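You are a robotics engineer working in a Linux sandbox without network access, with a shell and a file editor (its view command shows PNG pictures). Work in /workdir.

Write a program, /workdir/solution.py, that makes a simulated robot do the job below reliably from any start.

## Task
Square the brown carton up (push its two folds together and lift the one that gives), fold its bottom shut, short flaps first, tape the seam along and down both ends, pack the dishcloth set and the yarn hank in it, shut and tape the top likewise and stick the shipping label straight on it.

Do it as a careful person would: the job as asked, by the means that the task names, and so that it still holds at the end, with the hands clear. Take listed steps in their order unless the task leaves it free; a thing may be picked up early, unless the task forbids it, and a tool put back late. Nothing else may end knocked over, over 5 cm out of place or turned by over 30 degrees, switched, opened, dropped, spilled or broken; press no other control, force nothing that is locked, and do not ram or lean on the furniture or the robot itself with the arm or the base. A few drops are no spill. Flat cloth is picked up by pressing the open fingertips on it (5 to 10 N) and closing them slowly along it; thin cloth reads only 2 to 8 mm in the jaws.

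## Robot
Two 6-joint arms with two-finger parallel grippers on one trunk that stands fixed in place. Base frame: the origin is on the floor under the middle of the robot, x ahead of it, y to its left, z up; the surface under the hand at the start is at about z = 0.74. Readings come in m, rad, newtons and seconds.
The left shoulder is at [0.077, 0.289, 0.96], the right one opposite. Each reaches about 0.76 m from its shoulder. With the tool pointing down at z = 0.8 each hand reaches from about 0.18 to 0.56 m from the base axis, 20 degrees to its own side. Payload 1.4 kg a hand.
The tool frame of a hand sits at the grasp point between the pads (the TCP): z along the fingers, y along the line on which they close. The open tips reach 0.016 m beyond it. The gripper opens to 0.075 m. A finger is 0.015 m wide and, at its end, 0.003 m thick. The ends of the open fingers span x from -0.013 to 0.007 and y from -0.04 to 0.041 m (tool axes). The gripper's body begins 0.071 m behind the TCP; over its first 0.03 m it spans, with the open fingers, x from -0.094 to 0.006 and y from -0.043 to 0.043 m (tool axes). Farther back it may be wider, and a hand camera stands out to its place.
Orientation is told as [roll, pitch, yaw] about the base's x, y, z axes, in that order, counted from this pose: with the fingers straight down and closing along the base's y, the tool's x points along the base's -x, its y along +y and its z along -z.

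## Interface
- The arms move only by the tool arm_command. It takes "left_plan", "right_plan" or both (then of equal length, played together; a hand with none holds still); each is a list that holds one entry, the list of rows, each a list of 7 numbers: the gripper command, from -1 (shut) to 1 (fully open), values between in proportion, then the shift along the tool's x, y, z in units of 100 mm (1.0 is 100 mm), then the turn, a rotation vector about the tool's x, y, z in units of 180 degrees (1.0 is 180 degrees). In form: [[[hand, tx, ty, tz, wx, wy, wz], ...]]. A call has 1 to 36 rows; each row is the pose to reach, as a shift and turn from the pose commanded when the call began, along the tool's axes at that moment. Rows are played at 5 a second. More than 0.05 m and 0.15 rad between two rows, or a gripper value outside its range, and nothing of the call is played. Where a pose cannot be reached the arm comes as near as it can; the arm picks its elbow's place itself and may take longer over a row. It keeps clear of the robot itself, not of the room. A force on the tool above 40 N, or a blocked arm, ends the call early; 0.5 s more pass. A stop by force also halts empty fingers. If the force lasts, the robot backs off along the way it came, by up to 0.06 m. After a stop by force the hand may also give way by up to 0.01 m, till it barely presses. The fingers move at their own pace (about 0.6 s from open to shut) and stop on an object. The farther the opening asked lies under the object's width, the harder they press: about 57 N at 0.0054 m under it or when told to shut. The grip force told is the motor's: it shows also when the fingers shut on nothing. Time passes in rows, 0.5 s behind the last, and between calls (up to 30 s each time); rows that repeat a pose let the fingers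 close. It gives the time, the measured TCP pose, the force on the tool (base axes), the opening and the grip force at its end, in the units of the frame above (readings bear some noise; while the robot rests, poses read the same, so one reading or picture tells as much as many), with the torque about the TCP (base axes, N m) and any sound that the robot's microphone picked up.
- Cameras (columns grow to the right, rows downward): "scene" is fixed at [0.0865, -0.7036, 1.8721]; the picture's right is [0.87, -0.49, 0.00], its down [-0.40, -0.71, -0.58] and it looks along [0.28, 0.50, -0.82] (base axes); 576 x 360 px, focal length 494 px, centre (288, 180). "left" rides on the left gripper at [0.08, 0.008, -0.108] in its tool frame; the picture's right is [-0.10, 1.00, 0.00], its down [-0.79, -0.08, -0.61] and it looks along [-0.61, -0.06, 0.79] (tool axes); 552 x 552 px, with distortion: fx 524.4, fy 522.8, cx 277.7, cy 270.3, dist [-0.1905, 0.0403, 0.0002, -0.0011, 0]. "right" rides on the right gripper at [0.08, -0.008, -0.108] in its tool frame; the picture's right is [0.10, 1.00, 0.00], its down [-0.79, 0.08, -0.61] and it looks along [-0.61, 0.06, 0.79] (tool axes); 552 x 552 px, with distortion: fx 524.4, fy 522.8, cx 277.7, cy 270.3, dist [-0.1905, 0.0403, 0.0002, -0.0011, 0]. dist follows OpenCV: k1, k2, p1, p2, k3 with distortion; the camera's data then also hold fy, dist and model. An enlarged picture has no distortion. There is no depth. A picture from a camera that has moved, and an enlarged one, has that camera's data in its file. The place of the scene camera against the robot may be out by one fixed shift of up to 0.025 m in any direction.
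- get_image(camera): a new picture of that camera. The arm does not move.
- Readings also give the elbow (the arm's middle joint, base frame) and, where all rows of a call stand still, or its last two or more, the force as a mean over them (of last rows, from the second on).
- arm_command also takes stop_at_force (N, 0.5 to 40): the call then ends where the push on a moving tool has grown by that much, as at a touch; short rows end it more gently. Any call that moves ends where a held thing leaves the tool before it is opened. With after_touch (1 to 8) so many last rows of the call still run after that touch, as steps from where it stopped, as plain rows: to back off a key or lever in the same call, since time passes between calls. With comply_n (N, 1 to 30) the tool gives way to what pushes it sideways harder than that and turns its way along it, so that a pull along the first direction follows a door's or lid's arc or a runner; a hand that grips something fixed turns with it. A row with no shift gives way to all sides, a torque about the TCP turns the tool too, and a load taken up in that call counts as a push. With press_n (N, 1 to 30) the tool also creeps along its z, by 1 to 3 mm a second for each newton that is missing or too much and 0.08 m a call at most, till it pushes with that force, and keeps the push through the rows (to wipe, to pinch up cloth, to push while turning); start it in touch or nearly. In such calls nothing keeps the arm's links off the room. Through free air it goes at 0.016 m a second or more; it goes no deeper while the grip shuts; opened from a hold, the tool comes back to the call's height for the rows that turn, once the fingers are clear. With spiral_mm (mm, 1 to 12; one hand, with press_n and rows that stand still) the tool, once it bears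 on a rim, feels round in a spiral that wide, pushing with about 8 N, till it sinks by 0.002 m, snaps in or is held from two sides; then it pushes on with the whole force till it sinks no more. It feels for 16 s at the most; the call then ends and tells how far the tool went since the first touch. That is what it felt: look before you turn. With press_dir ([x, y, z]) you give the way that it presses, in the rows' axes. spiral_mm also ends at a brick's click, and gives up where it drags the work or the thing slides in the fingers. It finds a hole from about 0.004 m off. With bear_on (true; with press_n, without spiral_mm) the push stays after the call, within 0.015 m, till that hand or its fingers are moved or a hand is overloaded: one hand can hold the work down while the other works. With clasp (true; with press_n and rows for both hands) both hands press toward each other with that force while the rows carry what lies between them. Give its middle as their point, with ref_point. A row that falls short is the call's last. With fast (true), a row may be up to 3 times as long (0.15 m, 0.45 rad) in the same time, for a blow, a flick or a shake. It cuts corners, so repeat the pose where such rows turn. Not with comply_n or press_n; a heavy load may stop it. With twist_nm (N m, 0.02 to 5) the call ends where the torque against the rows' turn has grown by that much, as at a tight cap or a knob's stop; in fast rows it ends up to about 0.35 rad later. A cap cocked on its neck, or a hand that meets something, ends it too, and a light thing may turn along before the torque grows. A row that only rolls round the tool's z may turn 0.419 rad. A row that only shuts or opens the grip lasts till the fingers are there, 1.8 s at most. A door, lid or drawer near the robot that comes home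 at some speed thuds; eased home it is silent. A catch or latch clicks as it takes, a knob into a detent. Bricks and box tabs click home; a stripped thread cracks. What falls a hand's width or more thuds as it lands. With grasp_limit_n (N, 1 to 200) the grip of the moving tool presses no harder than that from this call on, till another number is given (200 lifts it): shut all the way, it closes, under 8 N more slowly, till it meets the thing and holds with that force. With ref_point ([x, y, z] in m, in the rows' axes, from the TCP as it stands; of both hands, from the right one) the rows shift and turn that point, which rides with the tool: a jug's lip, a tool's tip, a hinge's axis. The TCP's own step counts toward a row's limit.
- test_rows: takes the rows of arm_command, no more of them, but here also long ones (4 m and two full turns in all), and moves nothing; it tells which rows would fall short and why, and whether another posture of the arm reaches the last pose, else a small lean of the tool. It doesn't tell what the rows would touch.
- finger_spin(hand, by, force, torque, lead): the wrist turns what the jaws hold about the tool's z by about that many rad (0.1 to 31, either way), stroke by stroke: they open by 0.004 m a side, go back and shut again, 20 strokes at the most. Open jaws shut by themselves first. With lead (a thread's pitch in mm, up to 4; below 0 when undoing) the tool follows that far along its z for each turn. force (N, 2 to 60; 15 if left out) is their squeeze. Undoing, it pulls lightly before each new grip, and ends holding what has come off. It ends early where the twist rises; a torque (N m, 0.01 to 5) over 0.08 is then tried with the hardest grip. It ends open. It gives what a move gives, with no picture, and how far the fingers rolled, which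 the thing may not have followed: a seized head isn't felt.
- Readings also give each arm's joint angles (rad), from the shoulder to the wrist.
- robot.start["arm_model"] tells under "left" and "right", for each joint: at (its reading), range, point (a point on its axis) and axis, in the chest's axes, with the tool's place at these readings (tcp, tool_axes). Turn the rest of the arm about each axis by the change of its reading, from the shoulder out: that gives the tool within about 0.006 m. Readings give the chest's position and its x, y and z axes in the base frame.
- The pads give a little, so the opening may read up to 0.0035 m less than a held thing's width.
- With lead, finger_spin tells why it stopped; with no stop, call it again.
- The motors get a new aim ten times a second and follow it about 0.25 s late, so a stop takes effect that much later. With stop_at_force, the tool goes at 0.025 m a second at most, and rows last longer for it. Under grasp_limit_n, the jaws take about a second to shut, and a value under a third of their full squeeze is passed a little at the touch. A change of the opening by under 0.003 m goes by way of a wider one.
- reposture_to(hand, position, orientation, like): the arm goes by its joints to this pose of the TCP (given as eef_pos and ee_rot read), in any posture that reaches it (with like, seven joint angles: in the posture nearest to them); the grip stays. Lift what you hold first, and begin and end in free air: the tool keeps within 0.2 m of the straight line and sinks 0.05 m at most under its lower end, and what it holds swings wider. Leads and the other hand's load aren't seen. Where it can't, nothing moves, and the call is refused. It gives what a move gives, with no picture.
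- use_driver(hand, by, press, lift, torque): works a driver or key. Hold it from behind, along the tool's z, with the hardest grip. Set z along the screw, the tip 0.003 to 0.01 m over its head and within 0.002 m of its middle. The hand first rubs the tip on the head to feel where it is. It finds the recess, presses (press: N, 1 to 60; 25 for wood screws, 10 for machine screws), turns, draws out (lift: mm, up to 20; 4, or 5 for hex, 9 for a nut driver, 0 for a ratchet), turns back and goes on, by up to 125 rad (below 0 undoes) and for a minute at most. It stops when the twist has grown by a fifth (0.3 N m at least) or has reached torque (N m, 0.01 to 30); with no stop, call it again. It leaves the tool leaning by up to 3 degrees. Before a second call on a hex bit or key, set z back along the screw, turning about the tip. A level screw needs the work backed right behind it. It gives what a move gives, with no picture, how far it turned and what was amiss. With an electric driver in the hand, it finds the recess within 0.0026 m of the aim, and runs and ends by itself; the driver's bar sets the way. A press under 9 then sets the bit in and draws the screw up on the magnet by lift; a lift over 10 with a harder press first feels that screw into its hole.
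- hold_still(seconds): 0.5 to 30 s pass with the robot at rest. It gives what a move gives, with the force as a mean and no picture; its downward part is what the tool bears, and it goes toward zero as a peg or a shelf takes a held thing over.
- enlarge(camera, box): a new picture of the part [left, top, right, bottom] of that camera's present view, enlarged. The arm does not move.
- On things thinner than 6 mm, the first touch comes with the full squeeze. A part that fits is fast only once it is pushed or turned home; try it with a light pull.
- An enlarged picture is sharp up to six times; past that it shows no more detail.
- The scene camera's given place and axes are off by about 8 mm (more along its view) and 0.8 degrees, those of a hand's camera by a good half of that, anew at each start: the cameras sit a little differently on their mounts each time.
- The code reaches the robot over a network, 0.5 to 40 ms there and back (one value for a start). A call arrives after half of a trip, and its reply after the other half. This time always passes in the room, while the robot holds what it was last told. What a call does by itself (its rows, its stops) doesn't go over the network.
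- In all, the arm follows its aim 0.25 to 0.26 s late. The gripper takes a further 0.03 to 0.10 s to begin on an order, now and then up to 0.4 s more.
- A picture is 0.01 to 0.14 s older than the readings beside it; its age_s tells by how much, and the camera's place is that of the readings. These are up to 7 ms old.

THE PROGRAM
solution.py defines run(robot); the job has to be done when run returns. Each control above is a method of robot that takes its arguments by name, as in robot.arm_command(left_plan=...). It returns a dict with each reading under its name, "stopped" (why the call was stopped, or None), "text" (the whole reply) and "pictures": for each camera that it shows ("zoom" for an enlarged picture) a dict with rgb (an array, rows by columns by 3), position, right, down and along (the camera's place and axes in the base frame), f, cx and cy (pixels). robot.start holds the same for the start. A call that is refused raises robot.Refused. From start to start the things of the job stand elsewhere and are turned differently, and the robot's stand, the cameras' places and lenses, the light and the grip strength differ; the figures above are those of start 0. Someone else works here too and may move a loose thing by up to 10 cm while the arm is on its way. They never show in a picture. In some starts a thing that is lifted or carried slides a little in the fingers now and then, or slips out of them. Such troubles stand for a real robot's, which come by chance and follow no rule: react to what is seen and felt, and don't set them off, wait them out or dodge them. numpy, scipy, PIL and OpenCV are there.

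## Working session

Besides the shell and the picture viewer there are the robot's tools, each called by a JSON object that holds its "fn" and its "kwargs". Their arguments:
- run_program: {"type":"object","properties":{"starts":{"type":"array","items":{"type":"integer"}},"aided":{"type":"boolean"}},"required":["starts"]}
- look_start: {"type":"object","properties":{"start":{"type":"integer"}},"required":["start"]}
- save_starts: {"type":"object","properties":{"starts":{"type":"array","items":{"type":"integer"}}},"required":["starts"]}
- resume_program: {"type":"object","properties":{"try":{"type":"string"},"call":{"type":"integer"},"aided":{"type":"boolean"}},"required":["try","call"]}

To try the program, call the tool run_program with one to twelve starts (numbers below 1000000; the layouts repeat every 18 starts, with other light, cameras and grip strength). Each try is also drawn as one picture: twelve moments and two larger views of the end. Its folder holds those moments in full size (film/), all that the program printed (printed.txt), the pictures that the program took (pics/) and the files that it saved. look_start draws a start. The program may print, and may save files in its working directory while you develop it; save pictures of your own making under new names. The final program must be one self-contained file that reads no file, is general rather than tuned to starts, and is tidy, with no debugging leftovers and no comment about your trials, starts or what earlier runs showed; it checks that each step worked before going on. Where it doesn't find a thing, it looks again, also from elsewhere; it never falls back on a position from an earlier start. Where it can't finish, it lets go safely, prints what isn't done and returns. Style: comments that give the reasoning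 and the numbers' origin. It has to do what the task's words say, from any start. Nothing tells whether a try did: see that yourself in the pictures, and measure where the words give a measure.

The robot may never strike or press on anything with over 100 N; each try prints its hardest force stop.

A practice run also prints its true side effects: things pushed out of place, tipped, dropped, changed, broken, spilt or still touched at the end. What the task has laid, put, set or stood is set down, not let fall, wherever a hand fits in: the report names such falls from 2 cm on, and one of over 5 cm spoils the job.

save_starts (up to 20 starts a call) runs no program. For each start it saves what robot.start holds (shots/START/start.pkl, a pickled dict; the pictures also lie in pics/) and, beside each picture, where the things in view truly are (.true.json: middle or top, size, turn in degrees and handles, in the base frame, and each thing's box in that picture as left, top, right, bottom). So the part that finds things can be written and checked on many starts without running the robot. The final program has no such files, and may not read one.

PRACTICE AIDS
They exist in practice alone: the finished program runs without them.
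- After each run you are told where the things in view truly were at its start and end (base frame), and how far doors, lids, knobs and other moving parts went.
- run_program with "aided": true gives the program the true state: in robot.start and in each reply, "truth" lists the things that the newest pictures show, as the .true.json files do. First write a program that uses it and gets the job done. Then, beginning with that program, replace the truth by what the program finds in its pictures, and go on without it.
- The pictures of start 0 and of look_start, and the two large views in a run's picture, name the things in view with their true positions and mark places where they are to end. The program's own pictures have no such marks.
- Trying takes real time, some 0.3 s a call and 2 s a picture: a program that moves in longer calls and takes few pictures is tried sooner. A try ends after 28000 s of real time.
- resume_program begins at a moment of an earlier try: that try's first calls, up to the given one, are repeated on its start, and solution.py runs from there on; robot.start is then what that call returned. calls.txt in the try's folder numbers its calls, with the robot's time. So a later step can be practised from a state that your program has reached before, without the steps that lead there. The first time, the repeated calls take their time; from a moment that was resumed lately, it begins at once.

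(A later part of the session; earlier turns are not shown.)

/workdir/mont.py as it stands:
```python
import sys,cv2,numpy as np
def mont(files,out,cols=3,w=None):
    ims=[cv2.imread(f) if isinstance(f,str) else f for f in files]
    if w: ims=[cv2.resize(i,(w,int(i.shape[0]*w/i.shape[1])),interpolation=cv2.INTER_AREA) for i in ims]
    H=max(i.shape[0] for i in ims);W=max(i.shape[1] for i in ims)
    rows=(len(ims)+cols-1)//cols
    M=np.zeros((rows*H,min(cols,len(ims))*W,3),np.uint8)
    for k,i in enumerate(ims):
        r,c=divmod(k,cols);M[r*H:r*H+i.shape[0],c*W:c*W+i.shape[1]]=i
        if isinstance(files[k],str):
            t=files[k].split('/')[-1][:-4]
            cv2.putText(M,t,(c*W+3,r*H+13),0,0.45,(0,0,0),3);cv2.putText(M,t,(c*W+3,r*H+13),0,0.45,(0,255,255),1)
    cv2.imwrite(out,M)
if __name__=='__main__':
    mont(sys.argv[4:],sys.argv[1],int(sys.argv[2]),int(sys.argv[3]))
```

View /workdir/runs/096_start141/film.png

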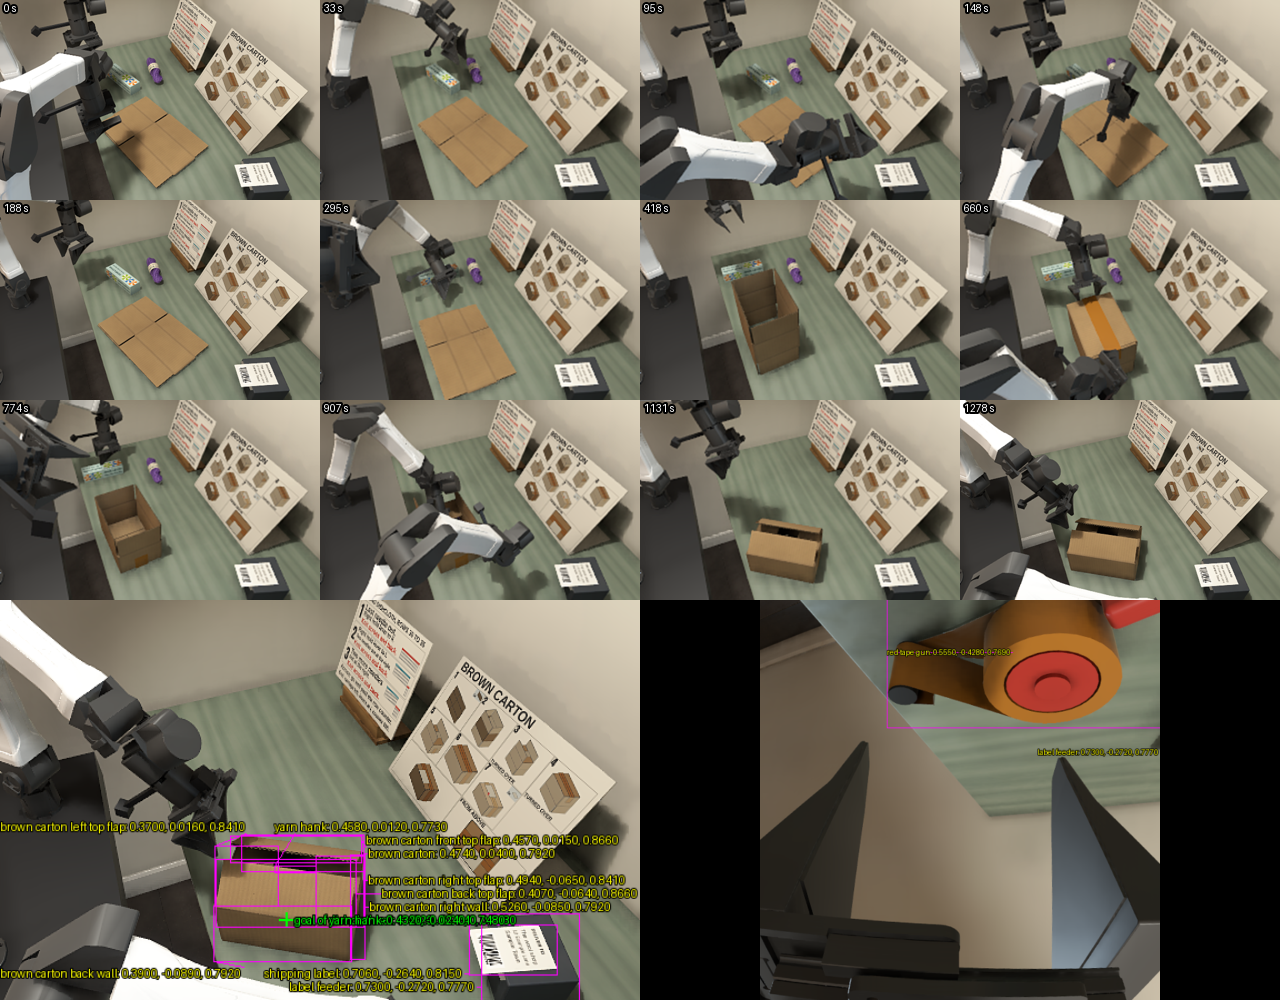

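```bash
cd /workdir && ls src && grep -n "def \|^class " src/7*.py src/9*.py | cut -c1-140 && ls runs/096_start141/pics/*.png | sed 's/.*\///' | awk -F_ '$1>=470' | tr '\n' ' '
```

```text
1_geometry.py
2_arms.py
3_things.py
4_sight.py
5_bench.py
6_handling.py
7_carton.py
8_tape.py
9_job.py
x0.py
src/7_carton.py:3:def along(frame, x=0.0, y=0.0, z=0.0):
src/7_carton.py:13:class Carton:
src/7_carton.py:16:    def __init__(self, arms, bench):
src/7_carton.py:22:    def slide(self, goal):
src/7_carton.py:31:        def spot(hand, ahead, aside):
src/7_carton.py:34:        def poses(hand, ahead, aside, lean):
src/7_carton.py:40:        def drag(hand):
src/7_carton.py:60:    def at_left_fold(frame, heading, roll, back=0.0, height=0.002):
src/7_carton.py:67:    def at_right_fold(frame, lean, angle, back=0.0, rise=0.0):
src/7_carton.py:73:    def astride_right_fold(frame, lean, angle, back=0.0, rise=0.0):
src/7_carton.py:79:    def _stop_left_fold(self, frame):
src/7_carton.py:81:        def poses(*option):
src/7_carton.py:89:    def push_folds_together(self):
src/7_carton.py:108:        def push(hand, angle, force):
src/7_carton.py:113:        def squeeze(*stages, speed=0.04, dwell=0.0):
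src/7_carton.py:139:    def fold_over(self, angle):
src/7_carton.py:168:    def _sprung_back(self, angle):
src/7_carton.py:174:    def carry(self, goal, height, new_height=None):
src/7_carton.py:183:        def clamp(hand, slant, lean, camera, share, back=0.0, rise=0.0):
src/7_carton.py:190:        def samples(hand, *option):
src/7_carton.py:207:        def stage(*stage):
src/7_carton.py:210:        def squeeze(shares):
src/7_carton.py:229:    def fold_short_flaps(self, height):
src/7_carton.py:234:        def on_flap(hand, angle, rise=0.0):
src/7_carton.py:239:        def arc(angles, rises=(0.0,) * 8):
src/7_carton.py:249:    def fold_long_flaps(self, height, begun):
src/7_carton.py:258:        def across(rise):
src/7_carton.py:262:        def pinching(slant, angle, back=0.0):
src/7_carton.py:268:        def pushing(turn, angle, rise=0.0):
src/7_carton.py:275:        def easiest(hand, pose_of, usual):
src/7_carton.py:283:        def grip():
src/9_job.py:6:def lack(distance, wanted):
src/9_job.py:10:def near(frame, goal):
src/9_job.py:14:def is_square(wall_angle):
src/9_job.py:19:def facing(x, y):
src/9_job.py:24:class Job:
src/9_job.py:25:    def __init__(self, robot):
src/9_job.py:36:    def steps(self):
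src/9_job.py:37:        def shutting(face, height):
src/9_job.py:58:    def attempt(self, step):
src/9_job.py:71:    def let_go(self):
src/9_job.py:81:    def _air(self, points, names=(GUN, LABEL, "leaflet")):
src/9_job.py:85:    def _choose_spot(self):
src/9_job.py:89:        def cost(spot):
src/9_job.py:102:    def _choose_flat_spot(self):
src/9_job.py:107:        def cost(frame):
src/9_job.py:117:    def plan(self):
src/9_job.py:123:    def make_room(self, flat_spot):
src/9_job.py:136:    def square_up(self):
src/9_job.py:158:    def tumble(self, before, height, after, new_height):
src/9_job.py:167:    def turn_bottom_up(self):
src/9_job.py:177:    def bring(self, goal, height, **shapes):
src/9_job.py:188:    def fold_short_flaps(self, height):
src/9_job.py:194:    def fold_long_flaps(self, height):
src/9_job.py:202:    def check_folded(self, shapes):
src/9_job.py:207:    def tape(self, height):
src/9_job.py:215:    def check_tape(self, height):
src/9_job.py:222:    def pack(self, name, side):
src/9_job.py:233:    def lay_label(self):
src/9_job.py:239:    def press_label(self):
src/9_job.py:246:def run(robot):
471_zoom.png 472_zoom.png 477_zoom.png 485_zoom.png 487_zoom.png 492_right.png 494_right.png 496_right.png 498_right.png 500_right.png 504_right.png 509_right.png 518_zoom.png 520_zoom.png 525_right.png 529_right.png 533_right.png 535_right.png 537_right.png 547_zoom.png 549_zoom.png 554_right.png 556_right.png 558_right.png 569_zoom.png 572_zoom.png 580_zoom.png 582_zoom.png 602_zoom.png 607_zoom.png 615_zoom.png 617_zoom.png 624_right.png 
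```

```bash
cd /workdir && cat src/9*.py
```

```text
# ------------------------------------------------------------------- the job

TRIES = 8  # for each step


def lack(distance, wanted):
    return max(wanted - distance, 0)


def near(frame, goal):
    return apart(frame, goal) < 0.02 and abs(yaw_of(inverse(goal) @ frame)) < 6


def is_square(wall_angle):
    """Near enough for the short flaps to go in, which then lock the corners."""
    return abs(wall_angle - 90) < 12


def facing(x, y):
    """A place for the carton, turned so that it spares both wrists alike."""
    return on_table(x, y, 75 * y)


class Job:
    def __init__(self, robot):
        self.arms = arms = Arms(robot)
        self.bench = bench = Bench(robot, arms)
        self.handling = Handling(arms, bench)
        self.carton = Carton(arms, bench)
        self.taping = Taping(arms, bench, self.handling)
        self.labelling = Labelling(arms, bench, self.handling)
        self.spot = self.open_spot = self.flat_spot = None
        self.needed = []  # the room that the carton and the left hand need
        self.wall_angle = 0

    def steps(self):
        def shutting(face, height):
            return [(f"folding the {face}'s short flaps", partial(self.fold_short_flaps, height)),
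                    (f"folding the {face}'s long flaps", partial(self.fold_long_flaps, height)),
                    (f"taping the {face}", partial(self.tape, height)),
                    ("putting the gun back", self.taping.return_gun),
                    (f"checking the {face}'s tape", partial(self.check_tape, height))]

        taped, top_up = partial(standing, BOTTOM_UP, 90, 90, 90), partial(standing, TOP_UP)
        return [
            ("finding the things", self.plan),
            ("squaring the carton up", self.square_up),
            ("turning it bottom up", self.turn_bottom_up),
            *shutting("bottom", BOTTOM_UP),
            ("laying it on its side", partial(self.tumble, taped, TUBE, lying_shut, HINGE)),
            ("turning it top up", partial(self.tumble, lying_shut, HINGE, top_up, TOP_UP / 2)),
            ("packing the dishcloth set", partial(self.pack, CLOTHS, -1)),
            ("packing the yarn hank", partial(self.pack, YARN, 1)),
            *shutting("top", TOP_UP),
            ("laying the label on", self.lay_label),
            ("pressing the label on", self.press_label)]

    def attempt(self, step):
        """Do a step. Each one begins with a look, so after a setback the hands
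        only have to let go before it is done again."""
        for count in range(TRIES):
            try:
                if count:
                    self.let_go()
                return step()
            except Setback as setback:
                print("Setback:", setback)
                dbg('SETBACK', where_of(setback), setback, true())  # dev
        raise Setback("too many setbacks")

    def let_go(self):
        """Take the hands off the work and lay down what they hold."""
        for hand in (RIGHT, LEFT):
            self.arms.back_off(hand)
        self.handling.find_what_slipped()
        if self.arms.load[RIGHT].name == GUN:
            self.taping.put_gun_back()
        if self.arms.load[LEFT].name:
            self.handling.set_down(self.needed)

    def _air(self, points, names=(GUN, LABEL, "leaflet")):
        return min(block.distance(points).min()
                   for name in names for block in self.arms.room[name])

    def _choose_spot(self):
        """Where the carton is to be shut and taped: as near as the table, the
        gun, the feeder and the leaflet allow to (0.42, -0.02), where both
        arms have the most to spare in their joints."""
        def cost(spot):
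            point = spot[:3, 3]
            x, y, _ = point
            crowding = (lack(self._air(point, [GUN]), 0.16) + lack(self._air(point, [LABEL]), 0.2)
                        + lack(self._air(point, ["leaflet"]), 0.18) + lack(x, 0.42) / 2
                        + lack(x - self.bench.near_edge, 0.115))
            return 5 * crowding + np.hypot(x - 0.42, y + 0.02)
        spots = [facing(x, y) for x, y in product(
            np.arange(0.40, 0.52, 0.01), np.arange(-0.12, 0.13, 0.01))]
        self.spot = min(spots, key=cost)
        # To reach into it from above, the left arm needs it a little nearer.
        self.open_spot = facing(max(self.spot[0, 3] - 0.02, 0.395), max(self.spot[1, 3], 0.05))

    def _choose_flat_spot(self):
        """Where the flat carton is to be opened: near the spot, with room for
        the right hand beside it."""
        outline = corners(np.r_[-TUBE:TUBE:7j], np.r_[FOLD:END:7j], (0,))

        def cost(frame):
            hand = self.carton.at_right_fold(frame, 10, 0, 0.02)
            gap = self.arms.gaps(RIGHT, joints_of(RIGHT, hand)[0], 0,
                                 (FLAT, CLOTHS, YARN, "table", "arm")).min()
            crowding = (lack(self._air(apply(frame, outline)), 0.025) + lack(gap, 0.02)
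                        + lack(frame[0, 3] - self.bench.near_edge, 0.1))
            return 8 * crowding + apart(frame, at(y=0.08) @ self.spot)
        self.flat_spot = min((on_table(x, y) for x, y in product(
            np.arange(0.34, 0.53, 0.015), np.arange(-0.05, 0.25, 0.015))), key=cost)

    def plan(self):
        self.bench.survey()
        self._choose_spot()
        self._choose_flat_spot()
        dbg('spots', xy(self.spot), xy(self.open_spot), xy(self.flat_spot))  # dev

    def make_room(self, flat_spot):
        """Move the items out of the way of the carton and the left hand."""
        self.needed = [Block(self.spot, (-0.14, -0.14, 0), (0.14, 0.14, 0.1)),
                       Block(self.open_spot, (-TUBE, -END, 0), (TUBE, 0.16, 0.1)),
                       Block(flat_spot, (-0.02, 0, 0), (0.1, 0.28, 0.1))]
        if not is_square(self.wall_angle):
            self.needed.append(Block(flat_spot, (-TUBE, FOLD, 0), (TUBE, 0.19, 0.1)))
        for name in (CLOTHS, YARN, CLOTHS):  # the first may have waited for the second's place
            points = self.arms.room[name][0].points(7)
            if min(block.distance(points).min() for block in self.needed) < 0.005:
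                self.handling.take_item(name, ANY_GRASP)
                self.handling.set_down(self.needed)

    def square_up(self):
        for _ in range(12):
            if self.wall_angle > 20:
                _, self.wall_angle = self.bench.see_carton(self.wall_angle, tube=tube)
            if is_square(self.wall_angle):
                self.bench.note_carton(self.bench.carton, tube(90))
                self.make_room(self.bench.carton)  # it may have slid toward an item
                return
            if self.wall_angle > 20:
                self.make_room(self.bench.carton)
                self.wall_angle = self.carton.fold_over(self.wall_angle)
                continue
            self.make_room(self.flat_spot)
            self.bench.locate(FLAT)
            if near(self.bench.carton, self.flat_spot):
                self.make_room(self.bench.carton)
                self.wall_angle = 30  # it may give, even if the push ends early
                self.wall_angle = self.carton.push_folds_together()
            else:
                self.carton.slide(self.flat_spot)
        raise Setback("the carton did not stay square")

    def tumble(self, before, height, after, new_height):
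        """Turn the carton head over heels, from one shape to another."""
        for _ in range(3):
            if "after" in self.bench.see_carton(before=before, after=after):
                return
            self.carton.carry(self.open_spot, height, new_height)
            self.bench.note_carton(self.open_spot, after())
        raise Setback("the carton did not turn over")

    def turn_bottom_up(self):
        """Till a flap is folded, a touch can put the carton out of square again."""
        bottom_up = partial(standing, BOTTOM_UP)
        shape, angle = self.bench.see_carton(90, lying=tube, standing=lambda _: bottom_up())
        if shape == "lying":
            self.wall_angle = angle
            if not is_square(angle):
                self.square_up()
            self.tumble(partial(tube, 90), HINGE, bottom_up, TUBE)

    def bring(self, goal, height, **shapes):
        """Carry the standing carton to a frame, unless it is there; returns
        which of some shapes it has."""
        for _ in range(4):
            name, = self.bench.see_carton(**shapes)
            if near(self.bench.carton, goal):
                return name
            self.carton.carry(goal, height - 0.04)
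            self.bench.note_carton(goal, self.bench.shape)
        raise Setback("the carton did not get to its place")

    def fold_short_flaps(self, height):
        shapes = {"upright": partial(standing, height), "folded": partial(standing, height, 68)}
        self.bring(self.open_spot, height, **shapes)
        self.carton.fold_short_flaps(height)
        self.check_folded(shapes)

    def fold_long_flaps(self, height):
        shapes = {"upright": partial(standing, height, 68),
                  "begun": partial(standing, height, 85, 0, 40),
                  "folded": partial(standing, height, 87, 52, 52)}
        begun = self.bring(self.open_spot, height, **shapes) != "upright"
        self.carton.fold_long_flaps(height, begun)
        self.check_folded(shapes)

    def check_folded(self, shapes):
        self.bench.note_carton(self.bench.carton, shapes["folded"]())
        if "folded" not in self.bench.see_carton(**shapes):
            raise Setback("the flaps did not stay folded")

    def tape(self, height):
        self.bring(self.spot @ rz(TAPING_YAW), height)
        top = self.bench.carton @ at(z=height)
        self.taping.hold_shut(top)
        self.taping.take_gun()
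        self.taping.lay(top)
        self.bench.note_carton(self.bench.carton, standing(height, 90, 90, 90))

    def check_tape(self, height):
        self.bring(self.spot, height)
        if not all(self.taping.covered(self.bench.carton @ at(z=height), hand) for hand in SIDE):
            self.tape(height)
            self.taping.return_gun()
            raise Setback("the tape had a gap, and another strip has been laid")

    def pack(self, name, side):
        self.bring(self.open_spot, TOP_UP)
        if name in self.arms.room:
            if not self.handling.within_reach(name, UPRIGHT_GRASP):
                self.handling.take_item(name, ANY_GRASP)
                self.handling.set_down([])
            self.handling.pack(name, side)
        if not self.handling.packed(side):
            self.bench.locate(name)
            raise Setback(f"the {name} does not lie in the carton")

    def lay_label(self):
        self.bring(self.labelling.plan(self.spot), TOP_UP)
        if self.arms.load[RIGHT].name != LABEL:
            self.labelling.take()
        self.labelling.lay()

    def press_label(self):
        self.labelling.press_on()
        self.bench.see_carton()
        if not self.labelling.straight():
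            raise Setback("the label does not lie flat and straight")


def run(robot):
    job = Job(robot)
    steps = job.steps()
    try:
        while steps:
            job.attempt(steps[0][1])
            del steps[0]
        print("The carton is packed, taped and labelled.")
    except (Setback, robot.Refused):
        print("Not done:", "; ".join(what for what, _ in steps))
        with suppress(Setback, robot.Refused):
            job.let_go()
            for hand in SIDE:
                job.arms.park(hand, lambda bulk: 0)
```

```bash
cd /workdir && cat src/8_tape.py | sed -n 1,290p
```

```text
# --------------------------------------------------------------- tape and label

def gun_way(skew=0, roll=0):
    """Down to the handle next to the roll, where the gun's weight has the least
    lever, and tilted so that the wrist stays above the robot's beam while taping.
    A wrist that cannot turn far enough takes it askew, and a hand that is close
    to the beam leans away from that; the jaws then set the gun straight."""
    line = at(0.038, 0, 0.029 + 0.0004 * abs(roll)) @ rx(roll)  # leaning lowers one fingertip
    return [line @ tool_at(0, 0, z - 0.008, spin=180 + skew) @ ry(13) for z in (HOVER, 0)]


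GUN_HOLD, GUN_MIDDLE = gun_way()[-1], at(0.094, 0.017)
GUN_GRASP = Grasp([(abs(skew) / 12 + abs(roll) / 30, gun_way(skew, roll))
                   for skew, roll in product(range(0, -25, -4), range(-20, 6, 5))],
                  0.05, (0.017, 0.029), FULL_GRIP)
GUN_LOAD = Load(
    GUN, place_balls(inverse(GUN_HOLD), [
        (-0.048, 0, 0.029, 0.017), (-0.015, 0, 0.029, 0.017), (*ROLL, ROLL_RADIUS),
        (0.2, -0.02, 0.029, 0.03), (*ROLLER[:2], 0.012, 0.014), (*ROLLER[:2], 0.046, 0.014)]),
    4.5, *apply(inverse(GUN_HOLD), [(0.096, 0.015, 0.025), ROLLER]))
TAPING_YAW = 56  # with the seam along the robot's y, the arms would cross
DOWN_THE_END = 0.058  # the leaflet shows the tape half way down the end walls
ON_WALL = END + ROLLER_RADIUS


class Taping:
    """Runs the gun from the right end wall over the seam to the left one,
    while the left hand holds first the flaps and then the carton."""

    def __init__(self, arms, bench, handling):
        self.arms, self.bench, self.handling = arms, bench, handling
        self.home, self.borrowed, self.regripped = at(), False, False  # the gun's

    def gun_at_home(self):
        off = inverse(self.home @ GUN_MIDDLE) @ self.bench.place[GUN] @ GUN_MIDDLE
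        return apart(off, at()) < 0.04 and abs(yaw_of(off)) < 28

    def take_gun(self):
        """Taken from the side, the gun may sit crooked. It is then laid down
        a little clearer of the beam and taken again."""
        arms = self.arms
        for last in (False, True):
            hold = self.handling.take(GUN, GUN_GRASP)
            if not (self.borrowed or self.gun_at_home()):
                self.home = self.bench.place[GUN]
            arms.load[RIGHT], self.borrowed = GUN_LOAD, True
            inhand(RIGHT, GUN, GUN_HOLD)  # dev
            arms.move({RIGHT: raised(arms.aim[RIGHT], HOVER)}, speed=0.06)
            if last or abs(hold[1, 2]) < 0.2:
                break
            self.put_gun_back()

    def put_gun_back(self):
        """Lay it where it was, as nearly as the wrist turns and the beam allows."""
        def poses(skew, ahead):
            frame = at(ahead) @ self.home @ GUN_MIDDLE @ rz(skew) @ inverse(GUN_MIDDLE)
            return [raised(frame @ GUN_HOLD, z) for z in (HOVER, 0)]

        arms, options = self.arms, product(range(0, -23, -2), (0, 0.014, 0.028))
        above, down = poses(*arms.choose(RIGHT, options, poses, GUN_GRASP.opening, ("table",),
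                                         lambda skew, ahead: abs(skew) / 12 + 20 * ahead))
        arms.travel(RIGHT, above)
        inhand(RIGHT, GUN, GUN_HOLD)  # dev
        arms.move({RIGHT: down}, {RIGHT: (0, 0, -2)}, speed=0.05)
        self.handling.release(RIGHT, GUN_GRASP.opening)
        self.bench.note(GUN, down @ inverse(GUN_HOLD))
        arms.move({RIGHT: above})

    def return_gun(self):
        for _ in range(3):
            if self.arms.load[RIGHT].name == GUN:
                self.put_gun_back()
            self.handling.line_up(GUN, GUN_GRASP)
            if self.gun_at_home():
                self.borrowed = False
                return
            self.take_gun()
        raise Setback("the gun does not lie where it was")

    @staticmethod
    def rolling(top, y, z, tilt=0):
        """The hand's pose with the roller at a place and the gun hanging above
        it, its handle tilted ahead."""
        return top @ at(0, y, z) @ rx(-tilt) @ rz(180) @ ry(90) @ inverse(at(*ROLLER)) @ GUN_HOLD

    @staticmethod
    def on_seam(top, rise=0.0):
        return top @ from_end(LEFT, 0, 0.07, rise, 38, camera=-1)

    @staticmethod
    def beside_seam(top, rise=0.0):
        return top @ from_end(LEFT, 0.056, 0.02, rise, 20, -25, camera=-1)

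    def hold_shut(self, top):
        """Press both long flaps down. The fingers close as the points under
        them near each other, and end just outside the tape's width."""
        arms = self.arms
        arms.travel(LEFT, self.on_seam(top, 0.08), WIDE)
        self.bench.confirm_carton()
        for rise, force, opening in ((0.035, 2, WIDE), (0.015, 12, 0.064), (0, 16, 0.054)):
            arms.move({LEFT: self.on_seam(top, rise)}, {LEFT: (0, 0, -force)},
                      {LEFT: opening}, speed=0.04)
            dbg('hold', arms.tips(LEFT, top), true())  # dev
        if abs(arms.tips(LEFT, top)[2]) > 0.016:
            raise Setback("the flaps did not lie flat")

    def off_seam(self, top):
        """How far the roller is beside the seam, since the tape only takes within
        0.012 m of it. The left camera looks along the seam at the hanging gun."""
        def profile(image, ys, zs):
            points = apply(top, corners(xs, ys, zs)).reshape(len(xs), -1, 3)
            return view.sample(image, points).mean(1)

        self.arms.travel(RIGHT, self.rolling(top, -ON_WALL - 0.03, 0.03))
        view, xs = self.bench.look(LEFT), np.arange(-50, 51) / 1000
        light = profile(view.light, np.r_[-0.08:-0.02:10j], (0,))
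        orange = profile(view.red + view.yellow, (-ON_WALL - 0.02,), np.r_[0.025:0.05:6j])
        dark = (np.median(light) - light) * (abs(xs) < 0.015)
        seam = xs[dark.argmax()] if dark.max() > 0.15 else 0  # a first strip may cover it
        orange = np.convolve(orange, np.ones(49) / 49, "valid")  # over the tape's 48 mm
        roller = xs[24 + orange.argmax()]
        dbg('seam', seam, roller, np.median(light) - light[30:71].min()); snap('gun', view, (top, [corners((seam,), (-END, END), (0,)), corners((roller - TAPE, roller + TAPE), (-ON_WALL - 0.02,), (.025, .05))]))  # dev
        # Over 15 mm off, the gun hangs crooked enough to be worth one new grip.
        if orange.max() < 0.7 or abs(roller - seam) > (0.025 if self.regripped else 0.015):
            self.regripped = True
            raise Setback("the gun has turned in the fingers")
        self.regripped = False
        return roller - seam

    def lay(self, top):
        arms, radius = self.arms, ROLLER_RADIUS
        track = top @ at(-self.off_seam(top) - 0.002)  # pressed on, it creeps away a little

        def on_track(y, z, tilt):
            """Half way along, the arm gives by another 0.005 m (read from its joints)."""
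            bow = 0.005 * max(1 - ((y - 0.01) / 0.09) ** 2, 0)
            return self.rolling(track @ at(-bow), y, z, tilt)

        def roll(*stops, dwell=0.0):
            """Each stop is y, z, the tilt, and the push along y and z. The left
            hand pushes against it, so that the carton stands still."""
            arms.move({RIGHT: [on_track(*stop[:3]) for stop in stops]},
                      {RIGHT: [along(top, 0, *stop[3:]) for stop in stops],
                       LEFT: [along(top, 0, -0.6 * stop[3], -15) for stop in stops]},
                      speed=0.035, dwell=dwell)
            dbg('roll', stops[-1][1:], apply(inverse(top) @ arms.pose(RIGHT), GUN_LOAD.contact), top[:3, :3].T @ arms.reply['right_force'], arms.tips(LEFT, top))  # dev
            if apart(arms.pose(RIGHT), arms.aim[RIGHT]) > 0.028:
                raise Setback("the roller did not meet the carton where it should")

        arms.move({RIGHT: on_track(-ON_WALL - 0.02, -DOWN_THE_END, 0)})
        roll((-ON_WALL, -DOWN_THE_END, 0, 0, 0), (-ON_WALL, -DOWN_THE_END, 0, 6, 0), dwell=0.6)
        # The push is stored in the soft arm, so it has to be gone before an edge.
        roll((-ON_WALL, -0.016, 0, 6, 0), (-ON_WALL, -0.008, 0, 0, 0),
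             (-ON_WALL, radius + 0.007, 0, 0, 0), (-END + 0.01, radius + 0.005, 0, 0, 0))
        roll((-END + 0.01, radius, 0, 0, -7), (-0.04, radius, 0, 2, -7))
        arms.move(push={LEFT: 0.0})
        arms.move({LEFT: [self.on_seam(top, 0.03), self.beside_seam(top, 0.03)]}, jaws={LEFT: 0})
        arms.move({LEFT: self.beside_seam(top)}, {LEFT: (0, 0, -15)}, speed=0.05)
        roll((0.02, radius, 15, 1, -8), (END - 0.035, radius, 54, 0, -7))
        roll((END - 0.008, radius, 54, 0, -6), (END, radius, 54, 0, -2),
             (ON_WALL, 0, 54, 0, 0), (ON_WALL, -0.02, 54, -2, 0))
        roll((ON_WALL, -0.02, 54, -8, 0), (ON_WALL, -DOWN_THE_END, 47, -8, -1))
        # Tilted back to 40 degrees or less, the gun sets its blade on the tape.
        arms.heard = ""
        for tilt in (30, 22):
            roll((ON_WALL + 0.004, -DOWN_THE_END, tilt, -6, 0))
            if "snap" in arms.heard:
                break
        roll((ON_WALL + 0.004, -DOWN_THE_END, 35, 0, 0), (ON_WALL + 0.02, -0.055, 38, 0, 0))
        arms.move(push={LEFT: 0.0})
        arms.move({RIGHT: [self.rolling(top @ at(x), *stop) for x, *stop in (  # round the left arm
            (-0.02, ON_WALL + 0.025, -0.05, 40), (-0.045, ON_WALL + 0.025, 0.02, 38),
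            (-0.05, ON_WALL, 0.07, 25))]}, speed=0.08)
        arms.move({LEFT: self.beside_seam(top, 0.06)})

    @staticmethod
    def _tape_edges(view, top, ys, zs):
        """How plainly the colour changes at both edges of a strip as wide as
        the tape, on a stretch of the carton. Edges still show where gleam or
        shade takes the tape's orange away."""
        xs, step = np.arange(-46, 47) / 1000, np.r_[[1] * 7, 0, 0, [-1] * 7] / 7
        points = apply(top, corners(xs, ys, zs)).reshape(len(xs), -1, 3)
        change = np.hypot(*[np.convolve(view.sample(tone, points).mean(1), step, "valid")
                            for tone in (view.red, view.yellow)])
        return np.minimum(change[48:], change[:-48]).max()

    def covered(self, top, hand):
        """Whether a hand's camera sees tape down its end wall and all along its
        half of the seam, from one place or else from a second."""
        side, span = SIDE[hand], np.linspace(0, 0.02, 20)
        stretches = [((side * END,), -0.015 - span)] + [
            (side * (0.021 * count + span), (0,)) for count in range(5)]
        for place in ((0.02, 0.15, 0.05, 25, 15), (0.01, 0.15, 0.075, 15, 10)):
            self.arms.travel(hand, top @ from_end(hand, *place, camera=-1), WIDE)
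            view = self.bench.look(hand)
            dbg('tape', hand, np.array([self._tape_edges(view, top, *s) for s in stretches])); snap('tape', view, (top, [corners((-.046, .046), *s) for s in stretches]))  # dev
            # Bare board gives up to 0.02, tape in deep shade 0.05.
            stretches = [s for s in stretches if self._tape_edges(view, top, *s) < 0.03]
            if not stretches:
                return True
        return False


def label_hold(spin, lean=62):
    """One finger over and one under the edge that stands out of the feeder."""
    return tool_at(-LABEL_LONG + 0.001, 0, 0.002, lean=lean, spin=spin)


def label_way(spin):
    return [at(x, 0, LABEL_HIGH + z) @ label_hold(spin)
            for x, z in ((-0.035, 0.06), (-0.03, 0), (0, 0))]


LABEL_SHEET = corners((-LABEL_LONG, LABEL_LONG), (-LABEL_BROAD, LABEL_BROAD), (0,))
# For either way round that the hand may hold the label, the carton's turn at
# which the wrist can lay it lengthwise.
LABELLING_YAW = {-90: 0, 90: -27}


class Labelling:
    """Sticks the label on as the leaflet shows it: lengthwise, on the near
    half of the top."""

    def __init__(self, arms, bench, handling):
        self.arms, self.bench, self.handling = arms, bench, handling
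        self.spin = None

    def plan(self, spot):
        """Choose which way round to hold the label. Returns where near a spot
        the carton has to stand for that, out of the hand's way to the feeder."""
        def poses(spin):
            return self.bench.place[LABEL] @ label_way(spin)

        arms, (block,) = self.arms, self.arms.room.pop(FLAT)
        self.spin, = arms.choose(RIGHT, product(LABELLING_YAW), poses, 0.03, (LABEL, "arm"),
                                 lambda spin: spin / 400)
        arms.room[FLAT] = [block]
        balls = arms.bulk(RIGHT, joints_of(RIGHT, poses(self.spin))[0], 0.03)
        goals = [at(y=y) @ spot @ rz(LABELLING_YAW[self.spin]) for y in np.arange(0, 0.09, 0.02)]
        return max(goals, key=lambda goal: min(
            Block(goal, block.low, block.high).gap(balls).min(), 0.012))

    @property
    def place(self):
        return self.bench.carton @ at(-0.02, 0, TOP_UP) @ rz(90)

    def pressing(self, x, rise=0.0, back=0.0):
        half_turn = rz(-90 - yaw_of(self.bench.carton) / 2)  # spares the wrist
        return self.place @ at(x) @ half_turn @ from_end(LEFT, 0, back, rise, 25, 15, -1)

    def dab(self, x, force):
        """Touch first and press then, so that the fingers do not strike."""
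        self.arms.move({LEFT: [self.pressing(x)] * 2}, {LEFT: [(0, 0, -1), (0, 0, -force)]},
                       speed=0.035, dwell=0.6)

    def skew_in_hand(self, rise):
        """How the hanging label is turned between the pads, which slope at 32
        degrees. Its weight bends it some 7 degrees more."""
        def sheet(droop):
            return [[apply(ry(droop) @ at(LABEL_LONG), LABEL_SHEET)]]

        view, pads = self.bench.look(LEFT), at(-LABEL_LONG) @ ry(32)
        frame, white = self.place @ at(z=rise) @ pads, view.colour("white")
        seen, droop = view.fit(frame, sheet, [white], (7,))
        off = inverse(frame) @ seen
        dbg('skew', xy(off), droop, view.judge(seen, sheet(*droop)[0], white), true(LABEL), xy(self.bench.carton)); snap('held', view, (seen, sheet(*droop)[0]))  # dev
        if view.judge(seen, sheet(*droop)[0], white)[1] < 0.5:
            raise Setback("the label is not in the fingers")
        # A turn of under 3 degrees is within what the picture can tell, and
        # a far different droop means that something hides an edge.
        plain = abs(yaw_of(off)) > 3 and abs(droop[0] - 7) < 12
        return pads @ rz(yaw_of(off) * plain) @ inverse(pads)

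    def take(self):
        arms, bench = self.arms, self.bench
        grasp = Grasp([(0, label_way(self.spin))], 0.03, (-1, 0.004), FULL_GRIP)
        hold = self.handling.take(LABEL, grasp)
        bench.note(LABEL, bench.place[LABEL])  # the feeder stays
        arms.move({RIGHT: bench.place[LABEL] @ at(-0.02, 0, 0.1) @ hold}, speed=0.05)
        arms.load[RIGHT] = Load(LABEL, [(0, 0, 0.065, 0.05)])

    def lay(self):
        """The right hand lowers the label till its far end lies on the top,
        and lets go once the left one has pressed that end on."""
        arms, bench, skew = self.arms, self.bench, at()

        def laying(x, rise):
            return self.place @ at(x, 0, rise) @ inverse(skew) @ label_hold(self.spin, 58)
```

```bash
cd /workdir && rm -f v/a.png && P=runs/096_start141/pics && python3 mont.py v/a.png 5 320 $P/492_right.png $P/494_right.png $P/496_right.png $P/498_right.png $P/500_right.png $P/504_right.png $P/509_right.png $P/525_right.png $P/529_right.png $P/533_right.png $P/535_right.png $P/537_right.png $P/554_right.png $P/556_right.png $P/558_right.png && sed -n 425,445p runs/096_start141/calls.txt | tr '\n' ';'
```

```text
425 968.9 s arm_command;426 968.9 s enlarge;427 969.9 s arm_command;428 971.2 s arm_command;429 975.8 s arm_command;430 977.0 s arm_command;431 978.7 s arm_command;432 983.8 s arm_command;433 989.2 s arm_command;434 989.2 s enlarge;435 992.1 s arm_command;436 992.2 s enlarge;437 993.9 s arm_command;438 995.8 s arm_command;439 996.7 s arm_command;440 1004.5 s arm_command;441 1004.6 s get_image;442 1006.5 s arm_command;443 1006.5 s get_image;444 1008.0 s arm_command;445 1008.0 s get_image;
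```

View /workdir/v/a.png

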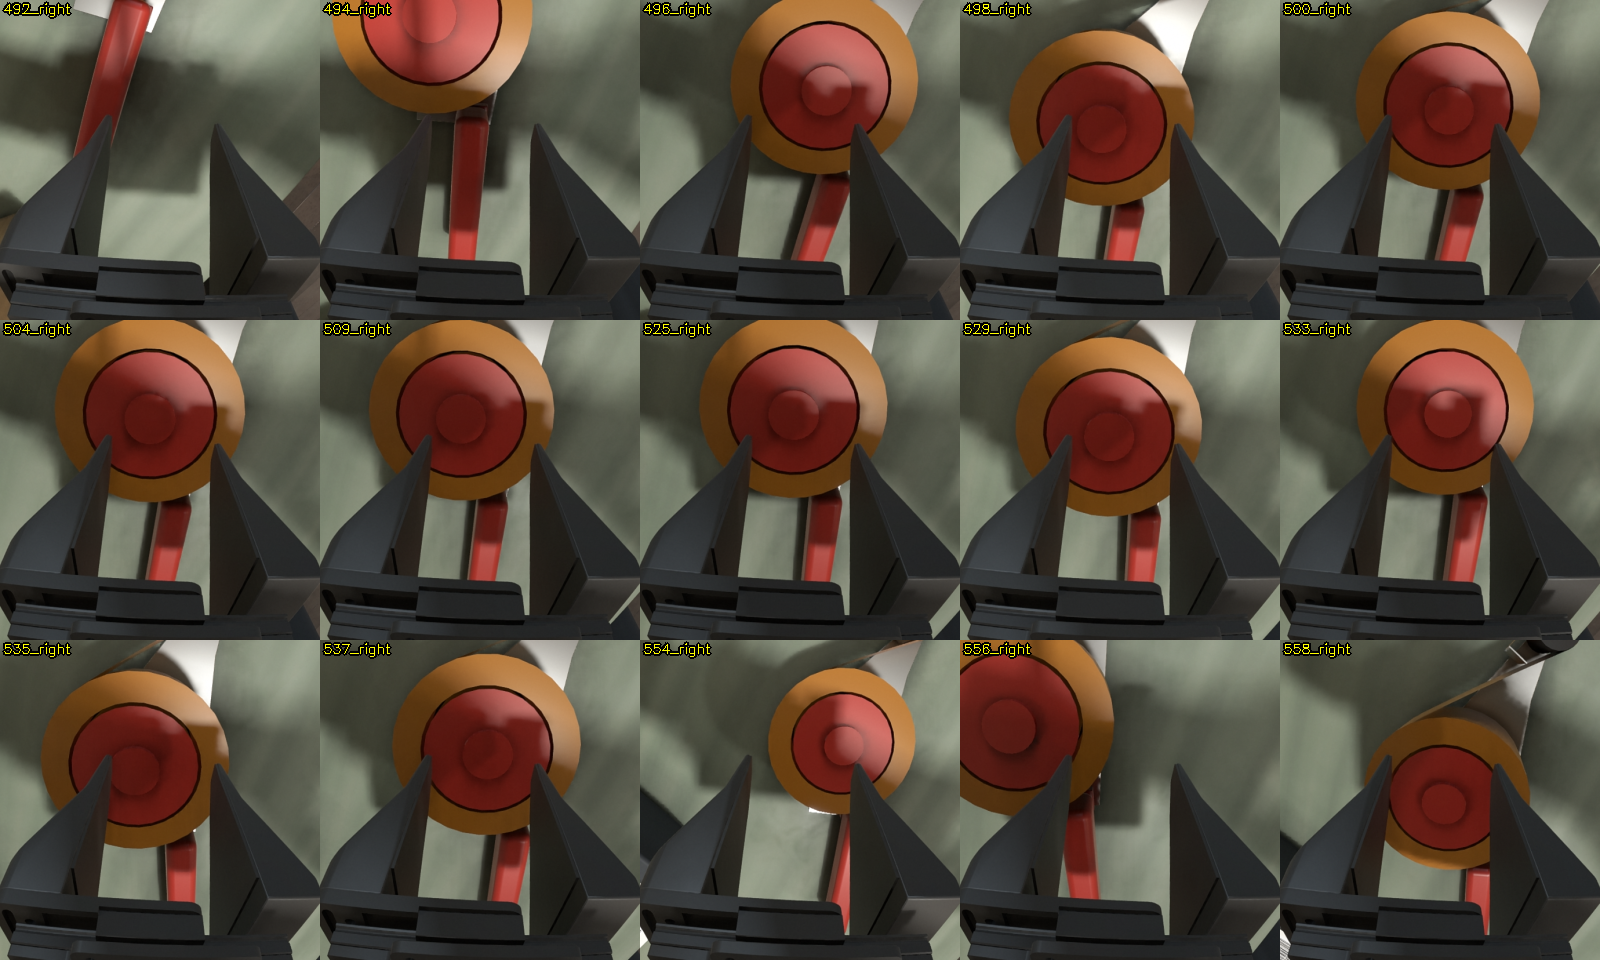

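```bash
cd /workdir && cat src/6_handling.py | sed -n 1,175p
```

```text
# ----------------------------------------------------- taking and setting down

@dataclass
class Grasp:
    """The ways to take a thing."""
    ways: list  # (cost, the tool's poses in its frame, from the hover to the hold)
    opening: float
    width: tuple  # what the jaws may read when they have it
    force: float


HOVER = 0.07  # from this much higher the fingers clear a thing and can see it


def item_way(flip=0, tilt=0, roll=0):
    """Along the fingers toward an item's middle, and just short of it."""
    line = rz(flip) @ at(z=0.026) @ rx(roll) @ ry(tilt)
    return [line @ at(z=z) @ DOWN for z in (HOVER, 0.008)]


def raised(pose, height):
    return at(z=height) @ pose


class Handling:
    """Picks things up and puts them down."""

    def __init__(self, arms, bench):
        self.arms, self.bench = arms, bench
        self.hold = None  # the left hand's pose in the frame of the item in it

    def _best_way(self, name, grasp):
        return self.arms.choose(
            THINGS[name].hand, grasp.ways, lambda _, way: self.bench.place[name] @ way,
            grasp.opening, (name, "table"), lambda cost, _: cost)[1]

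    def within_reach(self, name, grasp):
        poses = self.bench.place[name] @ self._best_way(name, grasp)
        return self.arms.solve(THINGS[name].hand, poses)[1].min() > 0.04

    def _stroke(self, name):
        """Draw the shut fingers back over an item from beyond its ridge, so that
        it slides or rolls along. Aimed 0.02 m under its top, they press with 3 N."""
        arms, frame = self.arms, self.bench.place[name]

        def poses(along, lean, spin):
            point = apply(frame, (along, 0, 0))
            line = at(*point) @ rz(bearing(LEFT, point))
            return np.array([line @ tips_at(x, 0, z, lean=lean, spin=spin) for x, z in (
                (0.01, 0.09), (0.036, 0.06), (0.036, 0.03), (-0.07, 0.03), (-0.07, 0.1))])

        way = poses(*arms.choose(
            LEFT, product((0, -0.04, 0.04), range(30, 76, 5), (-90, 90)), poses, 0,
            (name, "table"), lambda along, lean, spin: 10 * abs(along) + lean / 50))
        arms.travel(LEFT, way[0], 0)
        arms.move({LEFT: way}, speed=0.04)
        self.bench.find_again(name)

    def draw_nearer(self, name):
        """Bring an item within the grasp, which ends some 0.6 m from the arm's
        mount. Laid far over, the fingertips get 0.15 m farther."""
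        for _ in range(6):
            far = length((self.bench.place[name][:3, 3] - mount(LEFT))[:2]) > 0.58
            if not far or self.within_reach(name, ANY_GRASP):
                return
            self._stroke(name)
        raise Setback(f"the {name} lies out of reach")

    def line_up(self, name, grasp):
        """Hover over a thing till the hand's camera sees it where the hand
        expects it, since it may have been moved meanwhile. Returns the way."""
        arms, bench, thing = self.arms, self.bench, THINGS[name]
        for _ in range(5):
            if name in (CLOTHS, YARN):
                self.draw_nearer(name)
            frame, way = bench.place[name], self._best_way(name, grasp)
            arms.travel(thing.hand, frame @ way[0], grasp.opening)
            seen = bench.look(thing.hand).settle(name, frame)
            if seen is None:
                bench.find_again(name)
                continue
            bench.note(name, seen)
            if apart(seen, frame) < 0.02 and abs(yaw_of(inverse(frame) @ seen)) < 8:
                return way
        raise Setback(f"the hand did not get over the {name}")

    def take(self, name, grasp):
        """Shut the fingers on a thing; returns the tool's pose in its frame."""
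        arms, hand = self.arms, THINGS[name].hand
        for _ in range(3):
            way = self.line_up(name, grasp)
            poses = self.bench.place[name] @ way
            arms.move({hand: poses}, speed=0.05, dwell=0.2)
            dbg('reach', name, (arms.pose(hand) - poses[-1])[:3, 3])  # dev
            if apart(arms.pose(hand), poses[-1]) < 0.012:
                arms.shut(hand, grasp.force)
                dbg('take', name, arms.opening(hand), xy(self.bench.place[name]), true(name))  # dev
                if grasp.width[0] < arms.opening(hand) < grasp.width[1]:
                    del arms.room[name]
                    return way[-1]
                arms.move(jaws={hand: grasp.opening}, dwell=0.4)
            arms.move({hand: poses[::-1]})
        raise Setback(f"the fingers did not get hold of the {name}")

    def take_item(self, name, grasp):
        arms, self.hold = self.arms, self.take(name, grasp)
        balls = [(x, 0, 0.026, 0.032) for x in (-0.075, -0.035, 0.035, 0.075)]
        arms.load[LEFT] = Load(name, place_balls(inverse(self.hold), balls), 1.0)
        # An end that lies under the robot's beam is drawn out first.
        ends = apply(self.bench.place[name], corners(*zip(*THINGS[name].blocks[0])))
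        out = at(max(BEAM.high[0] + 0.01 - ends[:, 0].min(), 0)) @ arms.aim[LEFT]
        arms.move({LEFT: [raised(out, 0.008), raised(out, HOVER)]}, speed=0.08)
        inhand(LEFT, name, self.hold)  # dev

    def off_centre(self, name):
        """How far along the tool's x the held item's middle lies from its aim."""
        frame = self.arms.pose(LEFT) @ inverse(self.hold)
        seen = self.bench.look(LEFT).centre_on(frame, name)
        return (inverse(frame) @ seen)[0, 3] * self.hold[0, 0]

    def release(self, hand, opening):
        self.arms.load[hand] = Load()
        self.arms.move(push={hand: 0.0}, jaws={hand: opening}, dwell=0.6)

    def find_what_slipped(self):
        """Jaws that have shut all the way have lost their load. Unless that was
        in the carton, it lies on the table again."""
        arms = self.arms
        for hand, load in list(arms.load.items()):
            if load.weight and arms.opening(hand) < 0.01:
                self.release(hand, WIDE)
                x, y, _ = abs(arms.tips(hand, self.bench.carton))
                if hand == RIGHT or x > HINGE or y > END:
                    self.bench.locate(load.name)

    def set_down(self, needed):
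        """Set the item down on the nearest bare place that is out of some
        blocks and where an upright hand can take it again."""
        arms, bench = self.arms, self.bench
        name, hold = arms.load[LEFT].name, self.hold
        old, bare = bench.place[name], cKDTree(bench.bare)
        plan = corners(np.r_[-0.1:0.1:5j], (-0.035, 0.035), (0,))
        blocks = needed + [b for other in (*THINGS, "leaflet", "walls")
                           for b in arms.room.get(other, ())]

        def crowding(frame):
            points = apply(frame, plan)
            air = min(block.distance(points + (0, 0, 0.025)).min() for block in blocks)
            off_table = max(bare.query(points)[0].max() - 0.008, 0)
            return 40 * (max(0.03 - air, 0) + off_table) + apart(frame, old)

        def poses(frame):
            return [raised(frame @ h, z) for h in (hold, item_way(flip)[-1])
                    for z in (0, HOVER)]

        flip = 0 if hold[0, 0] < 0 else 180
        frames = [on_table(x, y, yaw + flip) for x, y, yaw in product(
            np.arange(0.22, 0.56, 0.03), np.arange(0.1, 0.65, 0.03), range(-90, 91, 30))]
        frames = [f for f in frames if arms.solve(LEFT, poses(f))[1].min() > 0.1]
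        options = [(f,) for f in sorted(frames or [old], key=crowding)[:60]]
        frame, = arms.choose(LEFT, options, poses, WIDE, ("table",), crowding)
        dbg('shift', name, xy(old), xy(frame), crowding(frame))  # dev
        arms.travel(LEFT, raised(frame @ hold, HOVER))
        inhand(LEFT, name, hold)  # dev
        arms.move({LEFT: frame @ hold}, push={LEFT: (0, 0, -2)}, speed=0.06)
        self.release(LEFT, WIDE)
        arms.move({LEFT: raised(frame @ hold, HOVER)})
        bench.note(name, frame)

    def _in_carton(self, z, side=0.0):
        """The hand with an item at a height over the carton's floor, toward its
        near (-1) or its far (1) wall. The hand is too broad to stand upright
        there, so it leans to the middle. High up, the wrist only gets there if
        the fingers point outward."""
        pose = self.bench.carton @ tool_at(0.034 * side, 0, item_way()[-1][2, 3] + z,
```

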